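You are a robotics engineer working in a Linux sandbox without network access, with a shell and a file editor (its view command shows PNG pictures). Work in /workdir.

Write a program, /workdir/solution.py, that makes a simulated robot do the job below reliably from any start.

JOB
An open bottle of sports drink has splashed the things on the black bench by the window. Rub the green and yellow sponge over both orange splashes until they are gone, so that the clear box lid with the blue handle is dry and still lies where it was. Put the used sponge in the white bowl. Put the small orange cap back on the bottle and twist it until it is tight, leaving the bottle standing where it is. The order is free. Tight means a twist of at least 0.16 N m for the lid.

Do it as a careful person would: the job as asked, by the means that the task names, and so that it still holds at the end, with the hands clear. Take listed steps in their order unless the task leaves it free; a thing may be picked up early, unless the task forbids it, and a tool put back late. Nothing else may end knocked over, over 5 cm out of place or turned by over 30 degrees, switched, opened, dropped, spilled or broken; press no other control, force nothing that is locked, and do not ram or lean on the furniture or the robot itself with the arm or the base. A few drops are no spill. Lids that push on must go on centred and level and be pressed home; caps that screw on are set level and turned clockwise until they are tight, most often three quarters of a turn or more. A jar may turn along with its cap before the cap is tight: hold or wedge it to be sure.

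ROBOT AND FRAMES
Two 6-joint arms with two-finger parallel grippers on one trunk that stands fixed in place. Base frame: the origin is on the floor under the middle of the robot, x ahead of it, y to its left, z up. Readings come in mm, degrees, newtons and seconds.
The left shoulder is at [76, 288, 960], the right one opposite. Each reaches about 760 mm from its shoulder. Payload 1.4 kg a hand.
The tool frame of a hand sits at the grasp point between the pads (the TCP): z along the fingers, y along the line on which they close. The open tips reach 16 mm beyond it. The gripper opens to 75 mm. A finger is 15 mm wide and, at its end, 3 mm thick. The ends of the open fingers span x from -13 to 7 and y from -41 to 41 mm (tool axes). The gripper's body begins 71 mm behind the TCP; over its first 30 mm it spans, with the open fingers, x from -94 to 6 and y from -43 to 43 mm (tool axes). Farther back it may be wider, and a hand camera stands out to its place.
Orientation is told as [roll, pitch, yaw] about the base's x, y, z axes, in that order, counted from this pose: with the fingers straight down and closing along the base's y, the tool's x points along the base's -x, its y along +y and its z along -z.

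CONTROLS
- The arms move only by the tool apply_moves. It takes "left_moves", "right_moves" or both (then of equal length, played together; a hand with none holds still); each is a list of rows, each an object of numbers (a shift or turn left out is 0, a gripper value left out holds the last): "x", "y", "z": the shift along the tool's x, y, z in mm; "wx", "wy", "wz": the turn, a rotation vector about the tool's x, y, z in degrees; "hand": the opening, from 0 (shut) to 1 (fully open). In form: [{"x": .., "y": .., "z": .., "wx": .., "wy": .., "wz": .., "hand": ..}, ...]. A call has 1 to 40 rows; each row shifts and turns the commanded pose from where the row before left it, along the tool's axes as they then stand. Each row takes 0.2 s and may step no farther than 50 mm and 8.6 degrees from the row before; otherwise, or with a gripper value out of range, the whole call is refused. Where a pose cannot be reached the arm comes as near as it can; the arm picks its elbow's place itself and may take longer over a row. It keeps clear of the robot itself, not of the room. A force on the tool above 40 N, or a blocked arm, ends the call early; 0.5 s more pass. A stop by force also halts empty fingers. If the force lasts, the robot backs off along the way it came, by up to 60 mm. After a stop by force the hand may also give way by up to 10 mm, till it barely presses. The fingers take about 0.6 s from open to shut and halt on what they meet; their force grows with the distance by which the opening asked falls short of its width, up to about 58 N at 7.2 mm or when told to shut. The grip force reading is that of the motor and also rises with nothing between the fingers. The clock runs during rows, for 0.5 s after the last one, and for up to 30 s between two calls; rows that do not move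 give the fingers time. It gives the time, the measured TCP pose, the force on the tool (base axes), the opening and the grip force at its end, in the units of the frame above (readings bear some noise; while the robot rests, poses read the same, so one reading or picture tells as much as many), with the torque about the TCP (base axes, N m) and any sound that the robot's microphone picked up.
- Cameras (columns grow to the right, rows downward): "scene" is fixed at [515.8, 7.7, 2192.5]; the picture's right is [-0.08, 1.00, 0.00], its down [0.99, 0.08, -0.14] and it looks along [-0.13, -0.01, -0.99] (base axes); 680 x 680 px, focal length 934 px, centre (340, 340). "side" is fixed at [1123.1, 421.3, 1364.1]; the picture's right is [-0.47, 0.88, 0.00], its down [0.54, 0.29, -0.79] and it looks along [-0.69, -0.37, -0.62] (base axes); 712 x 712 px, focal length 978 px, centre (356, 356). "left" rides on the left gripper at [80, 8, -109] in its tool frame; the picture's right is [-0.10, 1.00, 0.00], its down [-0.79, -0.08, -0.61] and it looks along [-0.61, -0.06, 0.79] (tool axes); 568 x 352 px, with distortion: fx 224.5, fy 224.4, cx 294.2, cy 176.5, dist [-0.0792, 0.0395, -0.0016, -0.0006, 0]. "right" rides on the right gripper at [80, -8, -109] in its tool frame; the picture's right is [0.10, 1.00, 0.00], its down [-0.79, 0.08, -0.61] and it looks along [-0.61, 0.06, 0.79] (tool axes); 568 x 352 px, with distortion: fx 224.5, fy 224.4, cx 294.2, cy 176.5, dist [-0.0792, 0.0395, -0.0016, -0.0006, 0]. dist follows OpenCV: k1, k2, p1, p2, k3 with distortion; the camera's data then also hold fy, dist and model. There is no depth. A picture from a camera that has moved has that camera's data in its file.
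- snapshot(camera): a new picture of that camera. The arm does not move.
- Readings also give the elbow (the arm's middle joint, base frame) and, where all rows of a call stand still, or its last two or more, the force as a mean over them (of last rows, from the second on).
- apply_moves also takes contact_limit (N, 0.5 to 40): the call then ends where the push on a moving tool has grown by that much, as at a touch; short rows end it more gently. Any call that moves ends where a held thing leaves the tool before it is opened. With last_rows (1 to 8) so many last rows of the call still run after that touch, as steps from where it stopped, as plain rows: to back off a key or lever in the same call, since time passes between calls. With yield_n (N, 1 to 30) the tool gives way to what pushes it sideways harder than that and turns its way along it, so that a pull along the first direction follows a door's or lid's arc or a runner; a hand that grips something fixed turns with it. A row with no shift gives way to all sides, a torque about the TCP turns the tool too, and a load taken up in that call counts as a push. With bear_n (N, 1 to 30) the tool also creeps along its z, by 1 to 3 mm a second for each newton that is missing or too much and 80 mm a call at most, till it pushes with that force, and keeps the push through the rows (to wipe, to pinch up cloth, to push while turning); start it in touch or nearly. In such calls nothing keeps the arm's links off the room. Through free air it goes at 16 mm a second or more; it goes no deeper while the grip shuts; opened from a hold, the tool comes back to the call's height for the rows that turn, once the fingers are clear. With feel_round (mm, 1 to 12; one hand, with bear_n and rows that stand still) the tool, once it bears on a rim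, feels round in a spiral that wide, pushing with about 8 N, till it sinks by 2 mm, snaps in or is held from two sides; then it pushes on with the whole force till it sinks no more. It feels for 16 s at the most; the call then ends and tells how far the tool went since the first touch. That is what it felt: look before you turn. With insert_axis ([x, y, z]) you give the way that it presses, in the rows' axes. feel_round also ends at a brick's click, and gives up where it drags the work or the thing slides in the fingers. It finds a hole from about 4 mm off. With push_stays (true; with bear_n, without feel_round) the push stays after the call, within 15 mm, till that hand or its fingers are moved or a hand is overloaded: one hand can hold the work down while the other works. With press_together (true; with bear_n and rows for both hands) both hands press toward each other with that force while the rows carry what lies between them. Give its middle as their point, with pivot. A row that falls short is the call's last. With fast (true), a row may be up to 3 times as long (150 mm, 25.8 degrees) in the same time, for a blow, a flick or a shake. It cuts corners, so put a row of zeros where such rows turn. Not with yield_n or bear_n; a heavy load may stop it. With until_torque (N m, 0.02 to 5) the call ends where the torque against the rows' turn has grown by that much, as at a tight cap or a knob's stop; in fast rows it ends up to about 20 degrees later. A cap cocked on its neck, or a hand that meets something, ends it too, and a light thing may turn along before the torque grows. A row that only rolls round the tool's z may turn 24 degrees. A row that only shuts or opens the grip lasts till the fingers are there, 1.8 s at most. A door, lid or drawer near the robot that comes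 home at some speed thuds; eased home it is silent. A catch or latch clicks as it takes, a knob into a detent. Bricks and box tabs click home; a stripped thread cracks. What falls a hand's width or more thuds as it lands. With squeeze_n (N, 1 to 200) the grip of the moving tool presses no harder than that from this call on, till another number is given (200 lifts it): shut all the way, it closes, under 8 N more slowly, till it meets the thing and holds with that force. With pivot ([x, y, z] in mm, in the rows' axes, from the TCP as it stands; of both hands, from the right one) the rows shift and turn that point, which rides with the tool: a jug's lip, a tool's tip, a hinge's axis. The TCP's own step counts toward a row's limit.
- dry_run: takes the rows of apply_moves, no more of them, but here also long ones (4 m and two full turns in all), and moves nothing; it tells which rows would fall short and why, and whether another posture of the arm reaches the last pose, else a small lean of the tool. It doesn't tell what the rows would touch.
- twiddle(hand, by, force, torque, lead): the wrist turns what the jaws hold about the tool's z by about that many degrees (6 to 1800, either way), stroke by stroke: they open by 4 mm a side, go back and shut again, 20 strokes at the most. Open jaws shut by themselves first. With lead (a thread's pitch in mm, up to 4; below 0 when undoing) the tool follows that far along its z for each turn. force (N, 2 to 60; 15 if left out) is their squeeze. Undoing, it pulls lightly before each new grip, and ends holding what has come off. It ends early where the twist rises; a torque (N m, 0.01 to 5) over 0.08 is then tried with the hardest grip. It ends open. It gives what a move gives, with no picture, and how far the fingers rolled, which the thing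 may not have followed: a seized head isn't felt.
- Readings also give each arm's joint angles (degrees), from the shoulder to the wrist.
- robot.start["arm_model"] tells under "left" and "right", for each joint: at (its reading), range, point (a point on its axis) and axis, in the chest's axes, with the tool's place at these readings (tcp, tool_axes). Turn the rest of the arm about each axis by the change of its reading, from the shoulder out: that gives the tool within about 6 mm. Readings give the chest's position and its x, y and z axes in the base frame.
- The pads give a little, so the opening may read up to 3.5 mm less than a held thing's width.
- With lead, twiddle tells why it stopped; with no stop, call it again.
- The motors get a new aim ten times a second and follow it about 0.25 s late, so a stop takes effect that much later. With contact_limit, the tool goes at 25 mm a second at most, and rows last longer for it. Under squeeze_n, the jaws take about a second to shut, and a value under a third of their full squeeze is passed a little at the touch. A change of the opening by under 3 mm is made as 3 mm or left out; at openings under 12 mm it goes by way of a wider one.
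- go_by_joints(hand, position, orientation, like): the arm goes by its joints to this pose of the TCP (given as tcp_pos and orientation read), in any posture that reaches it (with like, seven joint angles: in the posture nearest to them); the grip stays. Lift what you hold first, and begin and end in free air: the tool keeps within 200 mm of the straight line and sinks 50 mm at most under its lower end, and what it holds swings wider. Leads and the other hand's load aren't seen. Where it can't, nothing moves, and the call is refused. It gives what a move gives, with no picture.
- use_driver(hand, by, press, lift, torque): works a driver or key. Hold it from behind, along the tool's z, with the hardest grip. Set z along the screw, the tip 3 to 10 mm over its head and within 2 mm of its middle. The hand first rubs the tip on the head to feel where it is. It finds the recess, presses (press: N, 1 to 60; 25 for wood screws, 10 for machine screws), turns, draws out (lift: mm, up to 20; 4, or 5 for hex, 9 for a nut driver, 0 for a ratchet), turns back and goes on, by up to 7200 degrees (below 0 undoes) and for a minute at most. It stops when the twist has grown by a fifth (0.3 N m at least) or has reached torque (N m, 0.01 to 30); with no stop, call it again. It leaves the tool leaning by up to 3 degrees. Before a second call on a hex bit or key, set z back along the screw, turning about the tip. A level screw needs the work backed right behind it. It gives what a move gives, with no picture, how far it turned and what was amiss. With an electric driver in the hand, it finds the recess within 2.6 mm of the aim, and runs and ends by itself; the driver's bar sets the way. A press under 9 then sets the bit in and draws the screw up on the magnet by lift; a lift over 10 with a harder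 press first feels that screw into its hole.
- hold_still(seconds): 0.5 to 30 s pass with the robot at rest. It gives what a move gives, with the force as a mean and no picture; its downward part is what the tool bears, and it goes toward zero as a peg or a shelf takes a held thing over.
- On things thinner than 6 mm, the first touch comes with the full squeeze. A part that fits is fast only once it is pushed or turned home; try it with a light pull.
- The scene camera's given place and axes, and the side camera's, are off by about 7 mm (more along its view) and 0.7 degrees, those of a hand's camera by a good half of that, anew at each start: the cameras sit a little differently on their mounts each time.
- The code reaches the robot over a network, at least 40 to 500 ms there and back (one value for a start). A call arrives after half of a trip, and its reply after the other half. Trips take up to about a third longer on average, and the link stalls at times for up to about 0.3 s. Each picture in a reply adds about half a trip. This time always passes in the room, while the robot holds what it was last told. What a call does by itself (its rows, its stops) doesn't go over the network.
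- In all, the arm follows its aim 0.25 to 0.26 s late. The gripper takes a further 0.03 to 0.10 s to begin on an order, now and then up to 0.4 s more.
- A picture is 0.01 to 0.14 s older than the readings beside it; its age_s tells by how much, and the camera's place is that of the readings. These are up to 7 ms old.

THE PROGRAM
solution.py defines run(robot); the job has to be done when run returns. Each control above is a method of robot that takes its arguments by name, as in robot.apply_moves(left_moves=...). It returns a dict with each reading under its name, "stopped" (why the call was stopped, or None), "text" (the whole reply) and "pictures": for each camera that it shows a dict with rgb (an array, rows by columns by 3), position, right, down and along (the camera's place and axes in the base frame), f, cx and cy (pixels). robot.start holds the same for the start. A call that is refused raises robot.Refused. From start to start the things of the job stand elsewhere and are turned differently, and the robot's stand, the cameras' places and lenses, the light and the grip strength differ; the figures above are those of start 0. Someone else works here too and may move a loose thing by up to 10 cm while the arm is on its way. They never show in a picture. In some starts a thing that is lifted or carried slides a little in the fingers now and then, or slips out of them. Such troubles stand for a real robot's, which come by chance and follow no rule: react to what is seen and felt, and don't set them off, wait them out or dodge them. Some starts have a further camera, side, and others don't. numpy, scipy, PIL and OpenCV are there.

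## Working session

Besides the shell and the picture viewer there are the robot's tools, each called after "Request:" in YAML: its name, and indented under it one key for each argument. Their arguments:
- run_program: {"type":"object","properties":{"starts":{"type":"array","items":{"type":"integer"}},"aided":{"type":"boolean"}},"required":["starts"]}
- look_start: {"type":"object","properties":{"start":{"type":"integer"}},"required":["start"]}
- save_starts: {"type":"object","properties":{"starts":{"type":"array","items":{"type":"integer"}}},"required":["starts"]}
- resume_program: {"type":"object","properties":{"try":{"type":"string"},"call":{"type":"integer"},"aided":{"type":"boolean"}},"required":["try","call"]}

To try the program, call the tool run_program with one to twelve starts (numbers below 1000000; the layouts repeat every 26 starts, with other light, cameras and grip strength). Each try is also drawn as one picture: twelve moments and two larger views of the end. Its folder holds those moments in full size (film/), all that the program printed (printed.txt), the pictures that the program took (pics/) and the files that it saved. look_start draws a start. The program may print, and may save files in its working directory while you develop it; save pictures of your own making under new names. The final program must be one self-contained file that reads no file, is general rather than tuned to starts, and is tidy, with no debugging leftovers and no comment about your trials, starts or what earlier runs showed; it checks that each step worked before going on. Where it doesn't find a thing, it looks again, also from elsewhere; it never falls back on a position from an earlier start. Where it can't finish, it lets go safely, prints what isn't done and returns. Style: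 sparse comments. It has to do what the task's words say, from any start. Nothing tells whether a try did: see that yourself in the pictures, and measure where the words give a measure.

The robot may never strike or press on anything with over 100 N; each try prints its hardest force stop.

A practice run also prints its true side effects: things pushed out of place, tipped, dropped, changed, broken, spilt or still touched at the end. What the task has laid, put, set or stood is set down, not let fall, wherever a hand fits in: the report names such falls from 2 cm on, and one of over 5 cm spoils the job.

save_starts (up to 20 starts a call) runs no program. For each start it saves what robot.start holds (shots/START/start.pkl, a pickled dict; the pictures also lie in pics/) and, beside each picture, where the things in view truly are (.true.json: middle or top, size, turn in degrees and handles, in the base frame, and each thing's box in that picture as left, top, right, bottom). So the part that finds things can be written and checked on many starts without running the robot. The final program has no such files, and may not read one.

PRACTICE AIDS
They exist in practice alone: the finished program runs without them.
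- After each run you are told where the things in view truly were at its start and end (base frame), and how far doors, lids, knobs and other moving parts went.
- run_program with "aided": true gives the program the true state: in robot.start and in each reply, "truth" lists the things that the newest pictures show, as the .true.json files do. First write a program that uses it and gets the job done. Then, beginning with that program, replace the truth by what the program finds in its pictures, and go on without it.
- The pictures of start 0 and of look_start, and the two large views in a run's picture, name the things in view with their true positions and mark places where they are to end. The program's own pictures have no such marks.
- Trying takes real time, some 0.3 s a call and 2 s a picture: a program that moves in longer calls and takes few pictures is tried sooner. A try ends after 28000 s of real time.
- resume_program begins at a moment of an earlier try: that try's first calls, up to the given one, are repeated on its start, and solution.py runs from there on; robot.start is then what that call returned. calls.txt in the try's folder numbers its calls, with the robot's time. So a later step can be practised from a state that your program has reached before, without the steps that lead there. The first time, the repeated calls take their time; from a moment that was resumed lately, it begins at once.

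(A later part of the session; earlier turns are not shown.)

```bash
cd /workdir; cat src/g_cap.py
```

```text
SEAT_DEPTH, OFF_CENTRE, HOOK_TIP = 6.5, 8.0, 11.0
PRESS, TIGHT, WRIST_DRAG, TORQUE_NOISE = 30.0, 0.16, 0.08, 0.05
WRIST_ABOVE_CAP = 17.0
CAPPED = [("orange", turned((16, RING_HEIGHT - 1), (CAP_RADIUS, 215.3), (CAP_RADIUS - 1.2, 216.5)), 48)]


class Capper:
    """Puts the cap on with the right hand. Offsets are the cap's mouth from the neck's top: outward, left, up."""

    def __init__(self, hand):
        self.hand, self.arm = hand, hand.arm
        self.neck = self.turn = self.drag = None
        self.on_neck = self.level = False
        self.total = self.tightness = 0.0

    def best_grasp(self, cap, tilts, things=None):
        """The merit, yaw and tilt of the best way to reach a cap on the bench; merit is below 0 if there is none."""
        things, options = things or self.hand.things("cap"), [(-1, 0, 0)]
        for tilt in tilts:
            for yaw in range(-120, 121, 10):
                T = straddle(cap, yaw, tilt)
                if Posture("right", T).reachable(508) and self.arm.reaches(T):
                    gap = room_above("right", T, OPENING["cap"], things)
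                    if gap > 3:
                        blind = hidden(apply(T, self.arm.mount[:3, 3]), apply(cap, circle(16, 3, 6)), things).mean()
                        merit = 30 + min(gap, 25) - 0.5 * abs(tilt - 15) - 0.02 * abs(yaw) - 12 * blind
                        options.append((merit, yaw, tilt))
        return max(options)

    def fetch(self):
        """Take the cap; a hand that has to lean far for it sees the neck badly, so it first brings it nearer."""
        hand = self.hand
        for again in (False, True):
            cap = hand.where("cap")
            if self.best_grasp(cap, range(0, 51, 5))[0] < 0:
                hand.make_room("cap", lambda things: self.best_grasp(cap, range(0, 51, 10), things)[0])
            merit, yaw, tilt = self.best_grasp(hand.where("cap"), range(0, 21, 5))
            if merit < 0:
                merit, yaw, tilt = self.best_grasp(hand.where("cap"), range(25, 51, 5))
            P('grasp', merit, yaw, tilt)
            if merit < 0:
                raise Trouble("no room for the hand at the cap")
            hand.pick("cap", yaw, tilt)
            if tilt <= 20 or again:
                return
            merit, spot = max(((self.best_grasp(spot, (15, 20))[0], spot) for spot in islice(hand.free_spots(), 60)),
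                              key=lambda option: option[0], default=(-1, None))
            P('relay', merit, None if spot is None else spot[:2, 3])
            if merit < 36:
                return
            hand.put_on_bench(spot)
            hand.look_around("cap")

    def aim(self, offset, turn=None, tip=0.0):
        """The tool's pose for an offset, with the cap turned and its outer side tipped down."""
        turn = self.turn if turn is None else turn
        return self.neck @ pose(offset, rot([0, tip, 0]) @ rot([0, 0, turn])) @ inverse(self.hand.grip)

    @property
    def offset(self):
        return (inverse(self.neck) @ self.arm.T @ self.hand.grip)[:3, 3]

    def set_neck(self, bottle):
        top = apply(bottle, BOTTLE_HEIGHT * UP)
        self.neck = pose(top, rot([0, 0, bearing("right", top)]))

    def turn_range(self):
        turns = [turn for turn in range(-120, 121, 5) if self.arm.reaches(self.aim([0, 0, 0], turn), roll=108)]
        if len(turns) < 12:
            raise Trouble("the bottle is out of reach")
        return min(turns), max(turns)

    def sight(self, height=None):
        """Find the held cap and the bottle's ring in one picture; height is the cap's, where a touch tells it."""
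        self.hand.check_hold()
        view = self.hand.picture(1, hide_held=False)
        eye, expected = view.T[:3, 3], view.tool @ self.hand.grip
        cap = match(view, PARTS["cap"], expected, flat(3))
        askew = match(view, PARTS["cap"], expected, np.array([8, 8, 0, 3, 3, 0.0]))
        pivot = twist_between(expected, askew.T)[:3] @ view.tool[:3, 1]
        if cap.quality < 0.6 and askew.quality > 0.8 and abs(pivot) > 11:
            raise Trouble("the cap has turned in the fingers")
        ray = unit(cap.T[:3, 3] - eye)
        away = (expected[:3, 3] - eye) @ ray if height is None else (self.neck[2, 3] + height - eye[2]) / ray[2]
        view.hide(apply(cap.T, PARTS["cap"][0][1]), 1)
        guesses = [self.neck[:3, 3], eye + away * ray]
        ring = max((match(view, PARTS["bottle"], pose([x, y, self.neck[2, 3] - BOTTLE_HEIGHT]), flat(4))
                    for x, y, _ in guesses), key=lambda sight: sight.good)
        P('   sight', round(cap.quality, 2), round(pivot, 1), ring.good, np.round(eye + away * ray - expected[:3, 3], 1), np.round((ring.T - self.neck)[:2, 3], 1))
        if max(cap.quality, askew.quality - 0.2) < 0.5 or ring.good < 10:
            return False
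        self.hand.grip[:3, 3] = apply(inverse(view.tool), eye + away * ray)
        self.neck[:2, 3] = ring.T[:2, 3]
        return True

    def bear(self, outward, push, tip=0.0):
        """Lean on what is under the cap."""
        T = self.aim([outward, 0, self.offset[2] - 1], tip=tip)
        self.arm.follow([self.arm.as_read(T)] * 3, force=-push * UP, point=self.hand.grip[:3, 3])
        P('   bear', np.round(self.offset, 1))

    def lift(self):
        self.arm.move(self.aim(self.offset * [1, 1, 0] + 9 * UP), step=2)

    def find_neck(self, turns):
        for turn in turns:
            self.turn = turn
            if np.linalg.norm(self.offset[:2]) > 30:
                self.arm.travel(self.aim([0, 0, 35]))
            else:
                self.arm.move(self.aim([0, 0, 35]))
            self.hand.confirm("bottle")
            self.set_neck(self.hand.where("bottle"))

    def touch_rim(self):
        """Rest the cap on the rim, too far out to sink over it; the height tells how far away the neck is."""
        self.arm.move(self.aim([OFF_CENTRE, 0, 10]), step=6)
        self.sight()
        self.arm.move(self.aim([OFF_CENTRE, 0, 1]), step=2)
        self.arm.feel_down(self.aim([OFF_CENTRE, 0, 0]), point=self.hand.grip[:3, 3])
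        P('RIM', np.round(self.offset, 1))
        ray = self.neck[:3, 3] - apply(self.arm.T, self.arm.mount[:3, 3])
        self.neck[:3, 3] += ray * self.offset[2] / ray[2]
        self.lift()

    def hook(self):
        """Bring the tipped cap in aslant, so that its low side catches the neck, and lay it level."""
        start = [9, 0, 9.5]
        self.arm.move(self.aim(start, tip=HOOK_TIP), step=3)
        self.sight()
        for _ in range(4):
            if abs(self.offset[1]) < 0.5:
                break
            self.arm.move(self.aim(start, tip=HOOK_TIP), step=3)
        P('   start', np.round(self.offset, 1))
        self.arm.follow([self.arm.as_read(self.aim([d, 0, d + 0.5], tip=HOOK_TIP)) for d in np.arange(8, -4.1, -1)])
        P('   hooked', np.round(self.offset, 1))
        for outward, push, share in ((-2, 2.5, 1), (-1.5, 2.5, 0.6), (-1, 3, 0.3), (0, 3, 0), (0, 5, 0)):
            self.bear(outward, push, HOOK_TIP * share)

    def seated(self):
        sunk = abs(self.offset[2] + SEAT_DEPTH) < 2.7
        return sunk and (not self.sight(-SEAT_DEPTH) or np.linalg.norm(self.offset[:2]) < 3)

    def seat(self):
        self.set_neck(self.hand.where("bottle"))
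        last = min(self.turn_range()[1] - 5, 85)
        self.find_neck([0, last / 2, last])
        for _ in range(4):
            self.touch_rim()
            self.hook()
            P('SEAT', _, np.round(self.offset, 1))
            if self.seated():
                P('SEATED', np.round(self.offset, 1))
                self.hand.held, self.on_neck, self.total, self.tightness = None, True, 0.0, 0.0
                return
            self.lift()
        raise Trouble("the cap does not go over the neck")

    def twist(self, angles, push):
        """Turn clockwise about the cap's axis, bearing straight down on it; returns the torque read."""
        T = self.arm.T
        centre = apply(T, self.hand.grip[:3, 3])
        poses = [pose(centre, rot([0, 0, -angle])) @ pose(-centre) @ T for angle in angles]
        self.arm.follow([self.arm.as_read(T) for T in poses],
                        force=-push * UP, point=self.hand.grip[:3, 3], afresh=True)
        if push >= PRESS and self.arm.force[2] < 10 or np.linalg.norm(self.offset[:2]) > 30:
            raise Trouble("the push on the cap has given way")
        return self.arm.torque[2]

    @property
    def turned_to(self):
        return heading(inverse(self.neck) @ self.arm.T @ self.hand.grip)

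    def stroke(self, push):
        """Turn as far as the wrist goes or till the cap resists; the push keeps the bottle from turning along.
        Returns the twist if the cap resisted from the first."""
        start, end = self.total + self.turned_to, max(self.turn_range()[0] + 15, -75)
        self.twist([0] * 4, push)
        idle = np.mean([self.twist([0] * 2, push) for _ in range(2)])
        drag, felt = idle + WRIST_DRAG if self.drag is None else self.drag, []
        while self.turned_to > end and len(felt) < 30:
            felt.append(self.twist([4, 8], push))
            self.total = start - self.turned_to
            usual = np.median(([max(drag, idle + WRIST_DRAG)] * 8 + felt)[-11:-3])
            at_once = len(felt) == 2 and np.mean(felt) > drag + TIGHT + TORQUE_NOISE
            if at_once or len(felt) > 2 and np.mean(felt[-3:]) > usual + 0.085:
                break
        P('TORQUES', round(idle, 2), round(drag, 2), np.round(felt, 2).tolist())
        if len(felt) > 7:
            self.drag = np.mean(felt[:5])
        for share in (0.5, 0.25, 0.1, 0):
            self.twist([0] * 2, share * push)
        self.let_go()
        return np.mean(sorted(felt)[-2:]) - drag if 1 < len(felt) < 5 else 0.0

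    def let_go(self):
        self.arm.grip(48)
        self.arm.move(shifted(self.arm.T, 25 * UP), step=8)

    def find_cap(self):
        """Centre on the cap where it sits on the neck; returns whether it sits level."""
        view = self.hand.picture(1)
        cap = match(view, CAPPED, pose(self.neck[:3, 3] - BOTTLE_HEIGHT * UP), flat(5), WIDE)
        top = apply(cap.T, turned((5, 216), (10, 216)))[None]
        tone = np.median(view.sample(view.colour["orange"] / (view.colour["grey"] + 30), top))
        P('recentre', round(cap.quality, 2), np.round((cap.T - self.neck)[:2, 3], 1), round(tone, 2))
        if tone < 0.25:
            self.on_neck = False
            raise Trouble("the cap is not on the bottle")
        if cap.quality > 0.4:
            self.neck[:2, 3] = cap.T[:2, 3]
        P('LEVEL', round(match(view, CAPPED, cap.T, np.array([0, 0, 0, 5, 5, 5.0])).quality, 2))
        return match(view, CAPPED, cap.T, np.array([0, 0, 0, 5, 5, 5.0])).quality > 0.72

    def regrip(self):
        """Take the cap on the neck with the wrist right above it, where the push is steadiest."""
        self.hand.grip = inverse(straddle(np.eye(4), 0, WRIST_ABOVE_CAP))
        self.turn = min(self.turn_range()[1] - 5, 85)
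        turns = np.linspace(self.turned_to, self.turn, 30)
        self.arm.follow([self.arm.as_read(self.aim([0, 0, 20], turn)) for turn in turns])
        self.level = False
        for height in (12, -SEAT_DEPTH):
            self.arm.move(self.aim([0, 0, height]), step=6)
            self.level |= self.find_cap()
        self.arm.settle(self.aim([0, 0, -SEAT_DEPTH]), 1.5)
        self.arm.grip(20, squeeze_n=CAP_SQUEEZE)
        if not self.hand.holds("cap"):
            raise Trouble("the fingers missed the cap")

    def screw(self):
        """Stroke by stroke till the cap is tight; a twist that is only just enough is given a second time.
        A cocked cap resists as well, so the twist counts only on a level one."""
        self.arm.relax()
        if self.arm.T[2, 2] > -np.cos(np.radians(28)):
            self.let_go()
            self.regrip()
        for _ in range(6):
            before, twist = self.tightness, self.stroke(PRESS + 3 * (self.total > 230))
            P('STROKE', round(self.total), round(twist, 2))
            if self.level and self.total > 180:
                self.tightness = max(before, twist)
            if before > TIGHT or self.tightness > TIGHT + TORQUE_NOISE:
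                self.find_cap()
                return
            self.regrip()
        raise Trouble("the cap does not come tight")

    def work(self):
        hand = self.hand
        if self.on_neck:
            self.regrip()
        else:
            if hand.held:
                hand.look_around("bottle")
                hand.put_on_bench()
            hand.look_around("cap", "bottle")
            self.fetch()
            self.seat()
        self.screw()
```

```bash
cd /workdir; cat src/f_see.py
```

```text
BENCH_ZONE = (260, 700, -480, 480)
PERIOD = {"sponge": 180.0, "lid": 360.0}
BODY = {"cap": PARTS["cap"][0][1], "sponge": slab(96, 64, 6, -4, 34)}
OPENING = {"cap": 55.0, "sponge": FULL_OPENING}
TIP_HEIGHT = {"cap": 2.0, "sponge": 10.0}
FOOT = {"cap": 16.0, "sponge": 45.0, "bottle": 32.0, "bowl": 46.0, "lid": 106.0}
CAP_SQUEEZE = 40.0
SPONGE_SQUEEZE, SPONGE_PINCH = 7.0, 32.0  # pinched much thinner, foam squirts out of the fingers

# Place, yaw and tilt for the left hand; the right one's are mirrored.
REST = (330, 330, 850), 0, 0
OUTLOOKS = [((400, 150, 800), 0, -20), ((400, 150, 800), -70, 0), ((400, 150, 800), 50, 0), ((420, 230, 770), 0, 10),
            ((450, 350, 790), 20, -5), ((390, 10, 780), -20, 5), ((490, 170, 780), 0, 5)]
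SHOVE = 30.0


class Hand:
    """An arm with its camera and its own survey of the bench: finds, picks and sets down things."""

    def __init__(self, robot, side):
        self.robot, self.side, self.survey = robot, side, Survey(side)
        self.arm = Arm(robot, side, self.survey)
        self.held = self.grip = None
        self.calibrated = self.shoved = False

    def where(self, name):
        if name not in self.survey.places:
            raise Trouble(f"the {name} is not to be seen")
        return self.survey.places[name].T

    def things(self, *but):
        return {name: place.T for name, place in self.survey.places.items() if name not in but}

    def perched(self, name, T):
        """Whether a thing seen at T lies on the lid or in the bowl."""
        under = {other: place for other, place in self.things().items() if other in ("lid", "bowl")}
        return name in BODY and gap_between(np.array([[T[0, 3], T[1, 3], BENCH]]), under) < FOOT[name] / 2

    def go_to(self, position, yaw, tilt, **options):
        sign = 1 if self.side == "left" else -1
        self.arm.travel(pose(np.multiply(position, [1, sign, 1]), lean(yaw * sign, tilt)), **options)

    def picture(self, margin=3, hide_held=True):
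        view = self.arm.look()
        for sign in (-1, 1):
            view.hide(apply(view.tool, finger_hull(sign, view.opening)), margin)
        if self.held and hide_held:
            view.hide(apply(view.tool @ self.grip, BODY[self.held]), 2)
        return view

    def measure_fingers(self):
        view = self.arm.look()
        parts = [("dark", finger_end(sign, view.opening), 40) for sign in (-1, 1)]

        def tips(rim):
            own = apply(inverse(view.tool), rim)
            return (own[:, 2] > 4) & (own[:, 0] > -6)

        sight = match(view, parts, view.tool, np.array([0, 0, 0, 4, 4, 4]), (8, 6, 4, 2.5, 2, 1.5), tips)
        P('fingers', self.side, view.opening, sight.quality, sight.good)
        if sight.quality > 0.6:
            self.survey.add_sight(sight, None)
            self.survey.solve()

    def find(self, view, name, tolerance):
        """The best sight of a thing in the view, and whether it is where it was."""
        place = self.survey.places.get(name)
        if place is not None:
            sight = match(view, PARTS[name], place.T, np.array([1, 1, 3, 3, 3, 3.0]))
            P('    pred', name, round(sight.quality, 2), sight.good, sight.visible, np.round(twist_between(place.T, sight.T), 1))
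            if sight.quality > 0.6 and tolerance < 30:
                return sight, True
        best = None
        for score, guess in candidates(view, name, BENCH_ZONE, 2):
            sight = match(view, PARTS[name], guess, np.array([2, 2, 8, 10, 10, 10.0]))
            stayed = place is not None and np.linalg.norm((guess - place.T)[:2, 3]) < tolerance
            merit = score * sight.quality + 0.15 * stayed
            P('    cand', name, round(score, 2), round(sight.quality, 2), np.round(guess[:2, 3]), stayed)
            if merit > 0.5 and (best is None or merit > best[0]):
                best = merit, sight, stayed
        return best[1:] if best else (None, False)

    def observe(self, view, names=PARTS):
        """Add what the view shows to the survey, and return the names of the things seen."""
        earlier = {sight.view for sight in self.survey.sights if sight.view.name == view.name and sight.place}
        practised = len(earlier) >= (1 if view.name == "scene" else 3)
        seen = set()
        for name in [name for name in names if name != self.held]:
            sight, stayed = self.find(view, name, 15 if practised else 80)
            if sight is None:
                continue
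            if not stayed:
                P('  NEW PLACE', name, np.round(sight.T[:3, 3]))
                self.survey.places[name] = Place(sight.T, self.perched(name, sight.T))
            turn = heading(sight.T) - heading(self.where(name))
            if name in PERIOD:
                turn -= wrap(turn, PERIOD[name])
            sight.points = sight.points @ rot([0, 0, turn]).T
            self.survey.add_sight(sight, self.survey.places[name])
            seen.add(name)
        self.survey.solve()
        return seen

    def look(self, *names):
        return self.observe(self.picture(), names or PARTS)

    def picture_from_above(self):
        view = View("scene", self.robot.snapshot(camera="scene")["pictures"]["scene"])
        self.survey.add_view(view)
        centres, radii = arm_spheres(self.side, self.arm.T, self.arm.opening)
        for part in (slice(None, -7), slice(-7, None)):
            view.hide((centres[part, None] + radii[part, None, None] * circle(1, 0, 8)).reshape(-1, 3), 2)
        if self.held:
            view.hide(apply(self.arm.T @ self.grip, BODY[self.held]))
        return view

    def calibrate(self):
        """Pictures of the fingers and of the things from several sides tell the arm's and the camera's errors."""
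        self.go_to((430, 250, 830), 0, 25)
        for opening in (FULL_OPENING, 30):
            self.arm.grip(opening)
            self.measure_fingers()
        self.arm.grip(FULL_OPENING)
        for outlook in OUTLOOKS[:4]:
            self.go_to(*outlook)
            self.look()
        self.calibrated = True

    def look_around(self, *needed):
        """Look the bench over, and from one place after another while a needed thing is missing."""
        if not self.calibrated:
            self.calibrate()
        seen = self.look() | self.observe(self.picture_from_above())
        for outlook in OUTLOOKS:
            if seen.issuperset(needed):
                return
            self.go_to(*outlook)
            seen |= self.look() | self.observe(self.picture_from_above())
        for name in set(needed) - seen:
            self.survey.places.pop(name, None)

    def confirm(self, *needed):
        """Make sure that nothing has been moved, and that the needed things are in sight."""
        before = self.things()
        self.check_hold()
        view = self.picture()
        seen = self.observe(view, before)
        if not seen.issuperset(needed):
            seen |= self.observe(self.picture_from_above(), before)
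            seen |= {name for name in needed if match(view, PARTS[name], self.where(name), flat(3)).quality > 0.35}
        moved = any(np.linalg.norm((self.where(name) - T)[:2, 3]) > 20 for name, T in before.items())
        if moved or not seen.issuperset(needed):
            raise Trouble("things are not where they were")

    def pick(self, name, yaw, tilt, along=0.0, higher=0.0):
        """If they can, the fingertips first touch the bench: the camera's height then tells the thing's distance."""
        def facing(thing):
            turn = yaw + (wrap(heading(thing) - yaw, PERIOD[name]) if name in PERIOD else 0)
            return pose(thing[:3, 3], rot([0, 0, turn]))

        def goal(thing, clear=2.0):
            return straddle(facing(thing) @ pose([along, 0, 0]), heading(facing(thing)), tilt, clear)

        arm, clear = self.arm, TIP_HEIGHT[name] + higher
        arm.travel(goal(self.where(name), clear + 100), opening=OPENING[name])
        self.confirm()
        arm.move(goal(self.where(name), clear + 30))
        self.confirm(name)
        thing = self.where(name)
        arm.settle(goal(thing, clear + 28), 1.5, 2)
        if not higher and not self.survey.places[name].perched:
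            arm.move(goal(thing), step=5)
            arm.feel_down(goal(thing))
            view = self.picture()
            thing = shifted(thing, (apply(view.tool, finger_end(1, 0))[:, 2].min() - BENCH) * UP)
            sight = match(view, PARTS[name], thing, flat(8) if name == "cap" else np.array([4, 4, 4, 8, 8, 4]), WIDE,
                          lambda rim: ~hidden(view.T[:3, 3], rim, self.things(name, "lid")))
            P('  pick', round(sight.quality, 2), np.round(twist_between(self.where(name), sight.T), 1))
            seen_edge_on = name == "sponge" and tilt > 30
            if sight.quality < (0.4 if name == "cap" else 0.25) and not seen_edge_on:
                raise Trouble(f"the {name} is not where it was")
            thing = sight.T if name == "cap" else thing
        arm.move(goal(thing, clear + 1), step=3)
        arm.settle(goal(thing, clear), 1.5)
        if name == "cap":
            arm.grip(0, squeeze_n=CAP_SQUEEZE)
            view = self.picture(1)
            self.grip = inverse(view.tool) @ facing(match(view, PARTS[name], thing, flat(3.2)).T)
        else:
            self.grip = inverse(arm.T) @ facing(thing)
            self.grip[1, 3] = 0
            arm.grip(SPONGE_PINCH, squeeze_n=SPONGE_SQUEEZE)
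        P('  grip', np.round((self.grip - inverse(goal(thing, clear)) @ thing)[:3, 3], 1), arm.opening)
        self.held = name
        del self.survey.places[name]
        arm.move(shifted(arm.T, 20 * UP), step=8)
        self.check_hold()

    def holds(self, name):
        return 27 < self.arm.opening < 34 if name == "cap" else self.arm.squeeze > 1.5

    def check_hold(self):
        name = self.held
        if name and not self.holds(name):
            self.held = None
            raise Trouble(f"the {name} is not in the fingers")

    def carry(self, spot):
        """Bring the held thing to a pose by the lowest way that is clear."""
        arm, goal, things = self.arm, spot @ inverse(self.grip), self.things()
        start = arm.T

        def clear(T):
            return (arm.reaches(T, 508, 115) and clearance(self.side, T, arm.opening, things) > 10
                    and gap_between(apply(T @ self.grip, BODY[self.held][::3]), things) > 8)

        for rise in range(0, 150, 15):
            height = max(start[2, 3], goal[2, 3]) + rise
            ends = [shifted(T, (height - T[2, 3]) * UP) for T in (start, goal)]
            if all(clear(T) for T in line(*ends, 25, 10)):
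                for T in ends:
                    arm.move(T)
                    self.check_hold()
                return arm.move(goal)
        arm.travel(goal)

    def set_down(self, spot):
        """From above the spot, lower the held thing till it rests, let go and rise."""
        arm, T = self.arm, spot @ inverse(self.grip)
        self.check_hold()
        arm.move(shifted(T, 4 * UP), step=5)
        arm.feel_down(T, point=self.grip[:3, 3], steps=14)
        name, self.held = self.held, None
        arm.follow([arm.reading] * 2, afresh=True)
        arm.grip(OPENING[name])
        arm.move(shifted(arm.T, 55 * UP), step=8)

    def bounds(self, name):
        """Between these corners a thing stands no nearer the bench's edges than the others do."""
        if not self.things():
            raise Trouble("the bench is not to be seen")
        feet = np.vstack([apply(T, circle(FOOT[other], 0, 12))[:, :2] for other, T in self.things().items()])
        return feet.min(0) + FOOT[name], feet.max(0) - FOOT[name]

    def free_spots(self):
        """Clear places on the bench to set the held thing down."""
        things, body, options = self.things(), BODY[self.held][::3], []
        low, high = self.bounds(self.held)
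        for x in np.arange(low[0], high[0], 20):
            for y in np.arange(low[1], high[1], 20):
                for swing in (0, -30, 30, -60, 60):
                    spot = pose([x, y, BENCH], rot([0, 0, bearing(self.side, np.array([x, y])) + swing]))
                    gap = gap_between(apply(spot, body), things)
                    if gap > 15:
                        way = np.linalg.norm((spot - self.arm.T)[:2, 3])
                        options.append((min(gap, 35) - 0.05 * (way + abs(swing)), spot))
        for _, spot in sorted(options, key=lambda option: -option[0]):
            T = spot @ inverse(self.grip)
            if self.arm.reaches(T) and room_above(self.side, T, OPENING[self.held], things) > 8:
                yield spot

    def put_on_bench(self, spot=None):
        spot = next(self.free_spots(), None) if spot is None else spot
        if spot is None:
            raise Trouble(f"no room to set the {self.held} down")
        self.carry(shifted(spot, 25 * UP))
        self.confirm()
        self.set_down(spot)

    def shove_path(self, way):
        """The tool's poses before and after it has pushed the bowl along by its rim, or None."""
        bowl, others = self.where("bowl"), self.things("bowl")
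        rim = bowl[:3, 3] - BOWL_RADIUS * way + (BOWL_HEIGHT - 4) * UP
        for swing, tilt in product((0, -45, 45, -90, 90), range(0, 41, 10)):
            start = pose(rim, lean(bearing(self.side, rim) + swing, tilt))
            while room_above(self.side, start, 0, {"bowl": bowl}) < 8 and np.linalg.norm(start[:3, 3] - rim) < 40:
                start = shifted(start, -2 * way)
            ends = start, shifted(start, (SHOVE + 8) * way)
            if np.linalg.norm(start[:3, 3] - rim) < 40 and all(
                    self.arm.reaches(T) and room_above(self.side, T, 0, others) > 8 for T in ends):
                return ends

    def make_room(self, name, merit):
        """Nudge the bowl, just once, to where merit(things) rates the grasp at a thing best."""
        bowl, (low, high), options = self.where("bowl"), self.bounds("bowl"), []
        for way in circle(1, 0, 18):
            moved = shifted(bowl, SHOVE * way)
            if (np.all(low - 10 < moved[:2, 3]) and np.all(moved[:2, 3] < high + 10)
                    and gap_between(apply(moved, PARTS["bowl"][0][1]), self.things("bowl")) > 5):
                options.append((merit({**self.things(name), "bowl": moved}), way))
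        paths = (self.shove_path(way) for rating, way in sorted(options, key=lambda option: -option[0]) if rating > 0)
        path = None if self.shoved else next(filter(None, paths), None)
        if path is None:
            raise Trouble(f"no room for the hand at the {name}")
        start, end = path
        P('SHOVE', np.round(start[:3, 3]), np.round(end[:3, 3]), [(round(r), w[:2].round(1)) for r, w in options])
        self.arm.travel(shifted(start, 50 * UP), opening=0)
        self.confirm()
        self.arm.move(start, step=8)
        self.shoved = True
        del self.survey.places["bowl"]
        self.arm.move(end, step=4)
        self.arm.move(start, step=8)
        self.go_to(*OUTLOOKS[0], opening=FULL_OPENING)
        self.look_around(name, "bowl")

    def recover(self):
        """After trouble: keep what is still held, else open the fingers, and rise clear of the work."""
        arm = self.arm
        arm.note(self.robot.hold_still(seconds=0.5))
        arm.relax()
        self.survey.places = {name: Place(place.T, place.perched) for name, place in self.survey.places.items()}
        if not (self.held and self.holds(self.held)):
            self.held = None
            arm.grip(max(arm.opening, OPENING["cap"]) if arm.opening < 38 else FULL_OPENING)
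        if arm.T[2, 3] < CRUISE:
            arm.move(shifted(arm.T, 40 * UP), step=8)
```

```bash
cd /workdir; cat src/a_geo.py src/d_arm.py src/e_room.py
```

```text
"""Wipe the splashed box lid, lay the sponge in the bowl and screw the cap onto the bottle."""

from itertools import islice, product

import cv2
import numpy as np
from scipy.ndimage import gaussian_filter1d, map_coordinates
from scipy.spatial.transform import Rotation

# Lengths in mm, angles in degrees, forces in N; a pose is a 4x4 matrix in the base frame.
BENCH = 440.0
UP = np.array([0.0, 0.0, 1.0])
FINGERS_DOWN = np.diag([-1.0, 1.0, -1.0])
ARM_ROOT = {"left": np.array([60.0, 300.0, 960.0]), "right": np.array([60.0, -300.0, 960.0])}
UPPER_ARM, FOREARM, WRIST_LINK, SHOULDER_OFFSET = 264.0, 252.2, 73.9, 20.0
WRIST_IN_TOOL = np.array([-44.0, 0.0, -166.4])
FULL_OPENING = 75.0


def unit(v):
    return v / (np.linalg.norm(v, axis=-1, keepdims=True) + 1e-12)


def wrap(angle, period=360.0):
    return (angle + period / 2) % period - period / 2


def rot(vector):
    return Rotation.from_rotvec(np.asarray(vector, float), degrees=True).as_matrix()


def rotvec(matrix):
    return Rotation.from_matrix(matrix).as_rotvec(degrees=True)


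def pose(position=(0, 0, 0), matrix=None):
    T = np.eye(4)
    T[:3, 3] = position
    if matrix is not None:
        T[:3, :3] = matrix
    return T


def inverse(T):
    return pose(-T[:3, :3].T @ T[:3, 3], T[:3, :3].T)


def apply(T, points):
    return np.asarray(points, float) @ T[:3, :3].T + T[:3, 3]


def shifted(T, shift):
    return pose(T[:3, 3] + shift, T[:3, :3])


def nudged(T, twist):
    """T turned about its own origin by twist[:3] and shifted by twist[3:], in base axes."""
    return pose(T[:3, 3] + twist[3:], rot(twist[:3]) @ T[:3, :3])


def twist_between(A, B):
    return np.r_[rotvec(B[:3, :3] @ A[:3, :3].T), B[:3, 3] - A[:3, 3]]


def heading(T):
    return np.degrees(np.arctan2(T[1, 0], T[0, 0]))


def bearing(side, point):
    x, y = point[:2] - ARM_ROOT[side][:2]
    return np.degrees(np.arctan2(y, x))


def lean(yaw, tilt):
    """Tool axes with the fingers leaning by tilt from straight down toward the bearing yaw."""
    return rot([0, 0, yaw]) @ rot([0, -tilt, 0]) @ FINGERS_DOWN


class Posture:
    """The arm's joints for a tool pose."""

    def __init__(self, side, T):
        x, _, z = T[:3, :3].T
        root, wrist = ARM_ROOT[side], apply(T, WRIST_IN_TOOL)
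        out = unit((wrist - root) * [1, 1, 0])
        across = np.array([-out[1], out[0], 0.0])
        link = unit(z - (z @ across) * across)
        shoulder, knuckle = root + SHOULDER_OFFSET * out, wrist - WRIST_LINK * link
        span = knuckle - shoulder
        self.stretch = np.linalg.norm(span)
        cosine = (self.stretch ** 2 - UPPER_ARM ** 2 - FOREARM ** 2) / (2 * UPPER_ARM * FOREARM)
        bend = np.arccos(np.clip(cosine, -1, 1))
        rise = np.arctan2(span[2], span @ out) + np.arctan2(
            FOREARM * np.sin(bend), UPPER_ARM + FOREARM * np.cos(bend))
        elbow = shoulder + UPPER_ARM * (np.cos(rise) * out + np.sin(rise) * UP)
        swing = np.cross(across, link)
        pitch = np.arctan2(link @ out, link[2]) % (2 * np.pi)
        self.joints = np.degrees([
            np.arctan2(out[1], out[0]), np.pi / 2 - rise, bend, pitch - np.pi / 2 + rise - bend,
            np.arcsin(z @ across), np.arctan2(x @ np.cross(z, swing), x @ swing)]) + [0, 0, 13.7, -13.7, 0, 0]
        self.axes = np.array([UP, across, across, across, -swing, z])
        self.points = np.array([root, shoulder, elbow, knuckle, wrist, wrist])
        self.T, self.tcp = T, T[:3, 3]

    def jacobian(self):
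        return np.vstack([self.axes.T, np.radians(np.cross(self.axes, self.tcp - self.points)).T])

    def bent(self, angles):
        """The tool's pose after the joints have turned by these angles."""
        T = self.T
        for axis, point, angle in list(zip(self.axes, self.points, angles))[::-1]:
            T = pose(point, rot(axis * angle)) @ pose(-point) @ T
        return T

    def torques(self, force, point):
        """What each joint gives, in N m, for the tool to push with this force at this point."""
        return (np.cross(self.axes, point - self.points) @ force) / 1000

    def reachable(self, stretch=508.0, roll=110.0):
        q = np.abs(self.joints)
        return self.stretch < stretch and q[2] < 165 and q[3] < 82 and q[4] < 75 and q[5] < roll


CRUISE = 770.0
JOINT_PLAY = np.array([0.13, 0.7, 0.33, 0.22, 0.22, 0.22])
JOINT_STIFFNESS = np.radians([80.0, 80.0, 80.0, 10.0, 10.0, 10.0])
MOST_BEND = np.array([8.6, 8.6, 8.6, 15.0, 15.0, 15.0])  # led much farther, the arm counts as blocked
ROW_KEYS = "x", "y", "z", "wx", "wy", "wz"


class Trouble(Exception):
    """A step did not work out."""


def line(A, B, step=30.0, turn=5.0):
    """Poses from A to B, easing out toward the end."""
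    twist = twist_between(A, B)
    count = int(np.ceil(max(np.linalg.norm(twist[3:]) / step, np.linalg.norm(twist[:3]) / turn, 1e-3)))
    shares = np.cumsum([1.0] * count + ([0.6, 0.3, 0.1] if count > 1 else [0.3]))
    return [nudged(A, twist * share / shares[-1]) for share in shares]


class Arm:
    """Moves one arm in true poses, allowing for its reading errors and for the friction in its joints."""

    def __init__(self, robot, side, survey):
        self.robot, self.side, self.survey = robot, side, survey
        self.note(robot.start)
        self.command = self.reading
        self.mount = inverse(self.reading) @ View(side, robot.start["pictures"][side]).given
        self.last_view, self.bend = None, np.zeros(6)

    def note(self, reply):
        self.reply = reply
        turn = Rotation.from_euler("xyz", reply[self.side + "_orientation"], degrees=True).as_matrix()
        self.reading = pose(reply[self.side + "_tcp_pos"], turn @ FINGERS_DOWN)
        self.opening, self.squeeze = reply[self.side + "_opening"], reply[self.side + "_grasp_force"]
        self.force, self.torque = reply[self.side + "_contact_force"], reply[self.side + "_wrist_torque"]

    def true(self, reading):
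        T = self.survey.true_pose(reading)
        if self.last_view is None:
            return T
        away = np.linalg.norm(twist_between(self.last_view.reading, reading) * [3, 3, 3, 1, 1, 1])
        return nudged(T, self.last_view.slack.value * np.exp(-(away / 120) ** 2))

    @property
    def T(self):
        return self.true(self.reading)

    def as_read(self, T):
        reading = T
        for _ in range(4):
            reading = nudged(reading, twist_between(self.true(reading), T))
        return reading

    def joints(self, reading):
        return Posture(self.side, reading).joints

    def reaches(self, T, stretch=500.0, roll=110.0):
        return Posture(self.side, self.as_read(T)).reachable(stretch, roll)

    def send(self, commands, opening=None, **options):
        rows = []
        for command in commands:
            start, twist = self.command, twist_between(self.command, command)
            parts = int(max(np.linalg.norm(twist[:3]) / 8.5, np.linalg.norm(twist[3:]) / 49)) + 1
            for part in range(1, parts + 1):
                before, self.command = self.command, nudged(start, twist * part / parts)
                step = inverse(before) @ self.command
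                rows.append(dict(zip(ROW_KEYS, map(float, np.r_[step[:3, 3], rotvec(step[:3, :3])]))))
        if opening is not None:
            rows[0]["hand"] = float(np.clip(opening / FULL_OPENING, 0, 1))
        for k in range(0, len(rows), 40):
            reply = self.robot.apply_moves(**{self.side + "_moves": rows[k:k + 40]}, **options)
            self.note(reply)
            stopped = reply["stopped"] or next((key for key in reply if "out of reach" in key), None)
            if stopped:
                self.relax()
                raise Trouble(stopped)

    def relax(self):
        """Command the pose that the arm is in, so that the command is known again."""
        self.command, self.bend = self.reading, np.zeros(6)
        self.note(self.robot.go_by_joints(
            hand=self.side, position=self.reply[self.side + "_tcp_pos"],
            orientation=self.reply[self.side + "_orientation"], like=self.reply[self.side + "_joint angles"]))

    def follow(self, readings, play=JOINT_PLAY, force=(0, 0, 0), point=(0, 0, 0), afresh=False, **options):
        """Lead each joint by its play, so that it arrives in spite of its friction, and by its share of a
        force to be exerted at a point of the tool. Joints that stay keep their aim, unless afresh."""
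        at = self.joints(self.reading)
        aim = at if afresh else self.joints(self.command) - self.bend
        commands, bend = [], self.bend
        for k, reading in enumerate(readings):
            posture, T = Posture(self.side, reading), self.true(reading)
            moving = abs(posture.joints - at) > 0.04
            aim = np.where(moving, posture.joints + play * np.sign(posture.joints - at), aim)
            at = np.where(moving, posture.joints, at)
            wanted = Posture(self.side, T).torques(force, apply(T, point)) / JOINT_STIFFNESS
            wanted /= max(1, max(abs(wanted) / MOST_BEND))
            self.bend = bend + (wanted - bend) * min(1, (k + 1) / min(4, len(readings)))
            commands.append(posture.bent(aim + self.bend - posture.joints))
        self.send(commands, **options)
        if np.linalg.norm((self.reading - readings[-1])[:3, 3]) > 25:
            raise Trouble("the hand is not where it was sent")

    def move(self, T, step=30.0, **options):
        self.follow(line(self.reading, self.as_read(T), step), **options)

    def travel(self, T, **options):
        """Straight up, across above everything on the bench, and straight down."""
        if self.T[2, 3] < CRUISE - 15:
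            self.move(shifted(self.T, [0, 0, CRUISE - self.T[2, 3]]))
        top = shifted(T, [0, 0, max(0.0, CRUISE - T[2, 3])])
        if abs(self.joints(self.reading)[5] - self.joints(top)[5]) > 130:
            halfway = (self.T[:3, 3] + top[:3, 3]) / 2
            self.move(pose(halfway, lean(bearing(self.side, halfway), 15)))
        self.move(top, **options)
        if T[2, 3] < CRUISE:
            self.move(T)

    def settle(self, T, tolerance=1.2, tries=3):
        """Creep to T, pulling a little harder on the joints that stick."""
        goal, play = self.as_read(T), JOINT_PLAY
        for _ in range(tries):
            off = twist_between(self.reading, goal)
            if np.linalg.norm(off[3:]) < tolerance and np.linalg.norm(off[:3]) < tolerance:
                return True
            before = self.joints(self.reading)
            self.follow(line(self.reading, goal, 3.0, 1.0), play)
            wanted, moved = self.joints(goal) - before, self.joints(self.reading) - before
            play = np.where((abs(wanted) > 0.06) & (abs(moved) < 0.4 * abs(wanted)), play + 0.1, JOINT_PLAY)
        return False

    def feel_down(self, T, push=2.5, point=(0, 0, 0), steps=6):
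        """Sink along the plumb line through T till the tool rests on something."""
        for step in range(steps):
            before = self.T[2, 3]
            self.follow([self.as_read(shifted(T, (before - 1 - T[2, 3]) * UP))] * 3, force=-push * UP, point=point)
            P('   feel', np.round(self.T[:3, 3] - T[:3, 3], 1))
            if step and before - self.T[2, 3] < 0.5:
                return
        raise Trouble("the hand met nothing where it should have")

    def grip(self, opening, **options):
        self.send([self.command], opening, **options)

    def look(self):
        picture = self.robot.snapshot(camera=self.side)["pictures"][self.side]
        view = View(self.side, picture, self.reading, self.opening)
        view.given = self.reading @ self.mount
        self.survey.add_view(view)
        self.last_view = view
        return view




def hand_spheres(side, opening):
    """Rows of centre and radius that cover the hand, in the tool frame."""
    spheres = []
    for sign in (-1, 1):
        for share in np.linspace(0, 1, 7):
            z, radius = 13 - 84 * share, 3 + 7 * share
            for x in np.linspace(2 - 6 * share, -6 - 68 * share, 5):
                spheres.append([x, sign * (opening / 2 + radius - 1), z, radius])
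    spheres += [[x, y, -88, 18] for x in (-10, -33, -55, -78) for y in (-32, 0, 32)]
    spheres += [[-44, 0, z, 36] for z in (-115, -140, -166)]
    camera = np.array([88, 8 if side == "left" else -8, -119])
    spheres += [[*camera, 22]] + [[*(camera + ([-20, 0, -100] - camera) * share), 10] for share in (0.25, 0.45, 0.65)]
    return np.array(spheres, float)


def arm_spheres(side, T, opening):
    spheres = hand_spheres(side, opening)
    joints = Posture(side, T).points
    links = np.vstack([np.linspace(joints[2], joints[3], 5), joints[3:5]])
    return np.vstack([apply(T, spheres[:, :3]), links]), np.r_[spheres[:, 3], np.full(len(links), 40.0)]


def box_distance(points, half):
    outside = abs(points) - half
    return np.linalg.norm(np.maximum(outside, 0), axis=1) + np.minimum(outside.max(1), 0)


def distance_to(name, points):
    """Rough distance from points in a thing's frame to the thing."""
    r, z = np.hypot(points[:, 0], points[:, 1]), points[:, 2]
    if name == "bottle":
        width = np.interp(z, [145, 190], [BOTTLE_RADIUS, 17])
        return box_distance(np.c_[r - width + 32, z], [32, BOTTLE_HEIGHT + 3])
    if name == "bowl":
        hollow = np.minimum(z - 3, 0.7 * (z - r + 37))
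        return np.maximum(box_distance(np.c_[r, z], [BOWL_RADIUS + 1, BOWL_HEIGHT + 1]), hollow)
    if name == "sponge":
        return box_distance(points, SPONGE_SIZE * [0.5, 0.5, 1])
    if name == "cap":
        return box_distance(np.c_[r, z], [CAP_RADIUS, CAP_HEIGHT])
    return np.minimum(box_distance(points, [106, 168, LID_HEIGHT]), box_distance(points, [32, 68, 22]))


def gap_between(points, things, radii=0.0):
    """The least gap between spheres and the things, which are given as poses by name."""
    return min([(distance_to(name, apply(inverse(T), points)) - radii).min() for name, T in things.items()] + [1e3])


def hidden(eye, points, things):
    """Which of the points the things hide from the eye."""
    return np.array([gap_between(np.linspace(point, eye, 40), things) < 1 for point in points])


def clearance(side, T, opening, things):
    """The least gap between the arm at T and the things or the bench."""
    centres, radii = arm_spheres(side, T, opening)
    raised = (centres - T[:3, 3]) @ T[:3, 2] < -60
    return min((centres[raised, 2] - radii[raised]).min() - BENCH, gap_between(centres, things, radii))


def straddle(thing, yaw, tilt, clear=2.0):
    """The tool pose that has the pads beside a thing's middle and the fingertips just clear of the bench."""
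    R = lean(yaw, tilt)
    pad = R @ [-2.5, 0, 10.8]
    return pose(thing[:3, 3] + [-pad[0], -pad[1], clear - (finger_end(1, 0) @ R[2]).min()], R)


def room_above(side, T, opening, things):
    """The least gap for the arm on its way down to T."""
    return min(clearance(side, shifted(T, height * UP), opening, things) for height in (0, 30, 60, 100, 150, 200))
```

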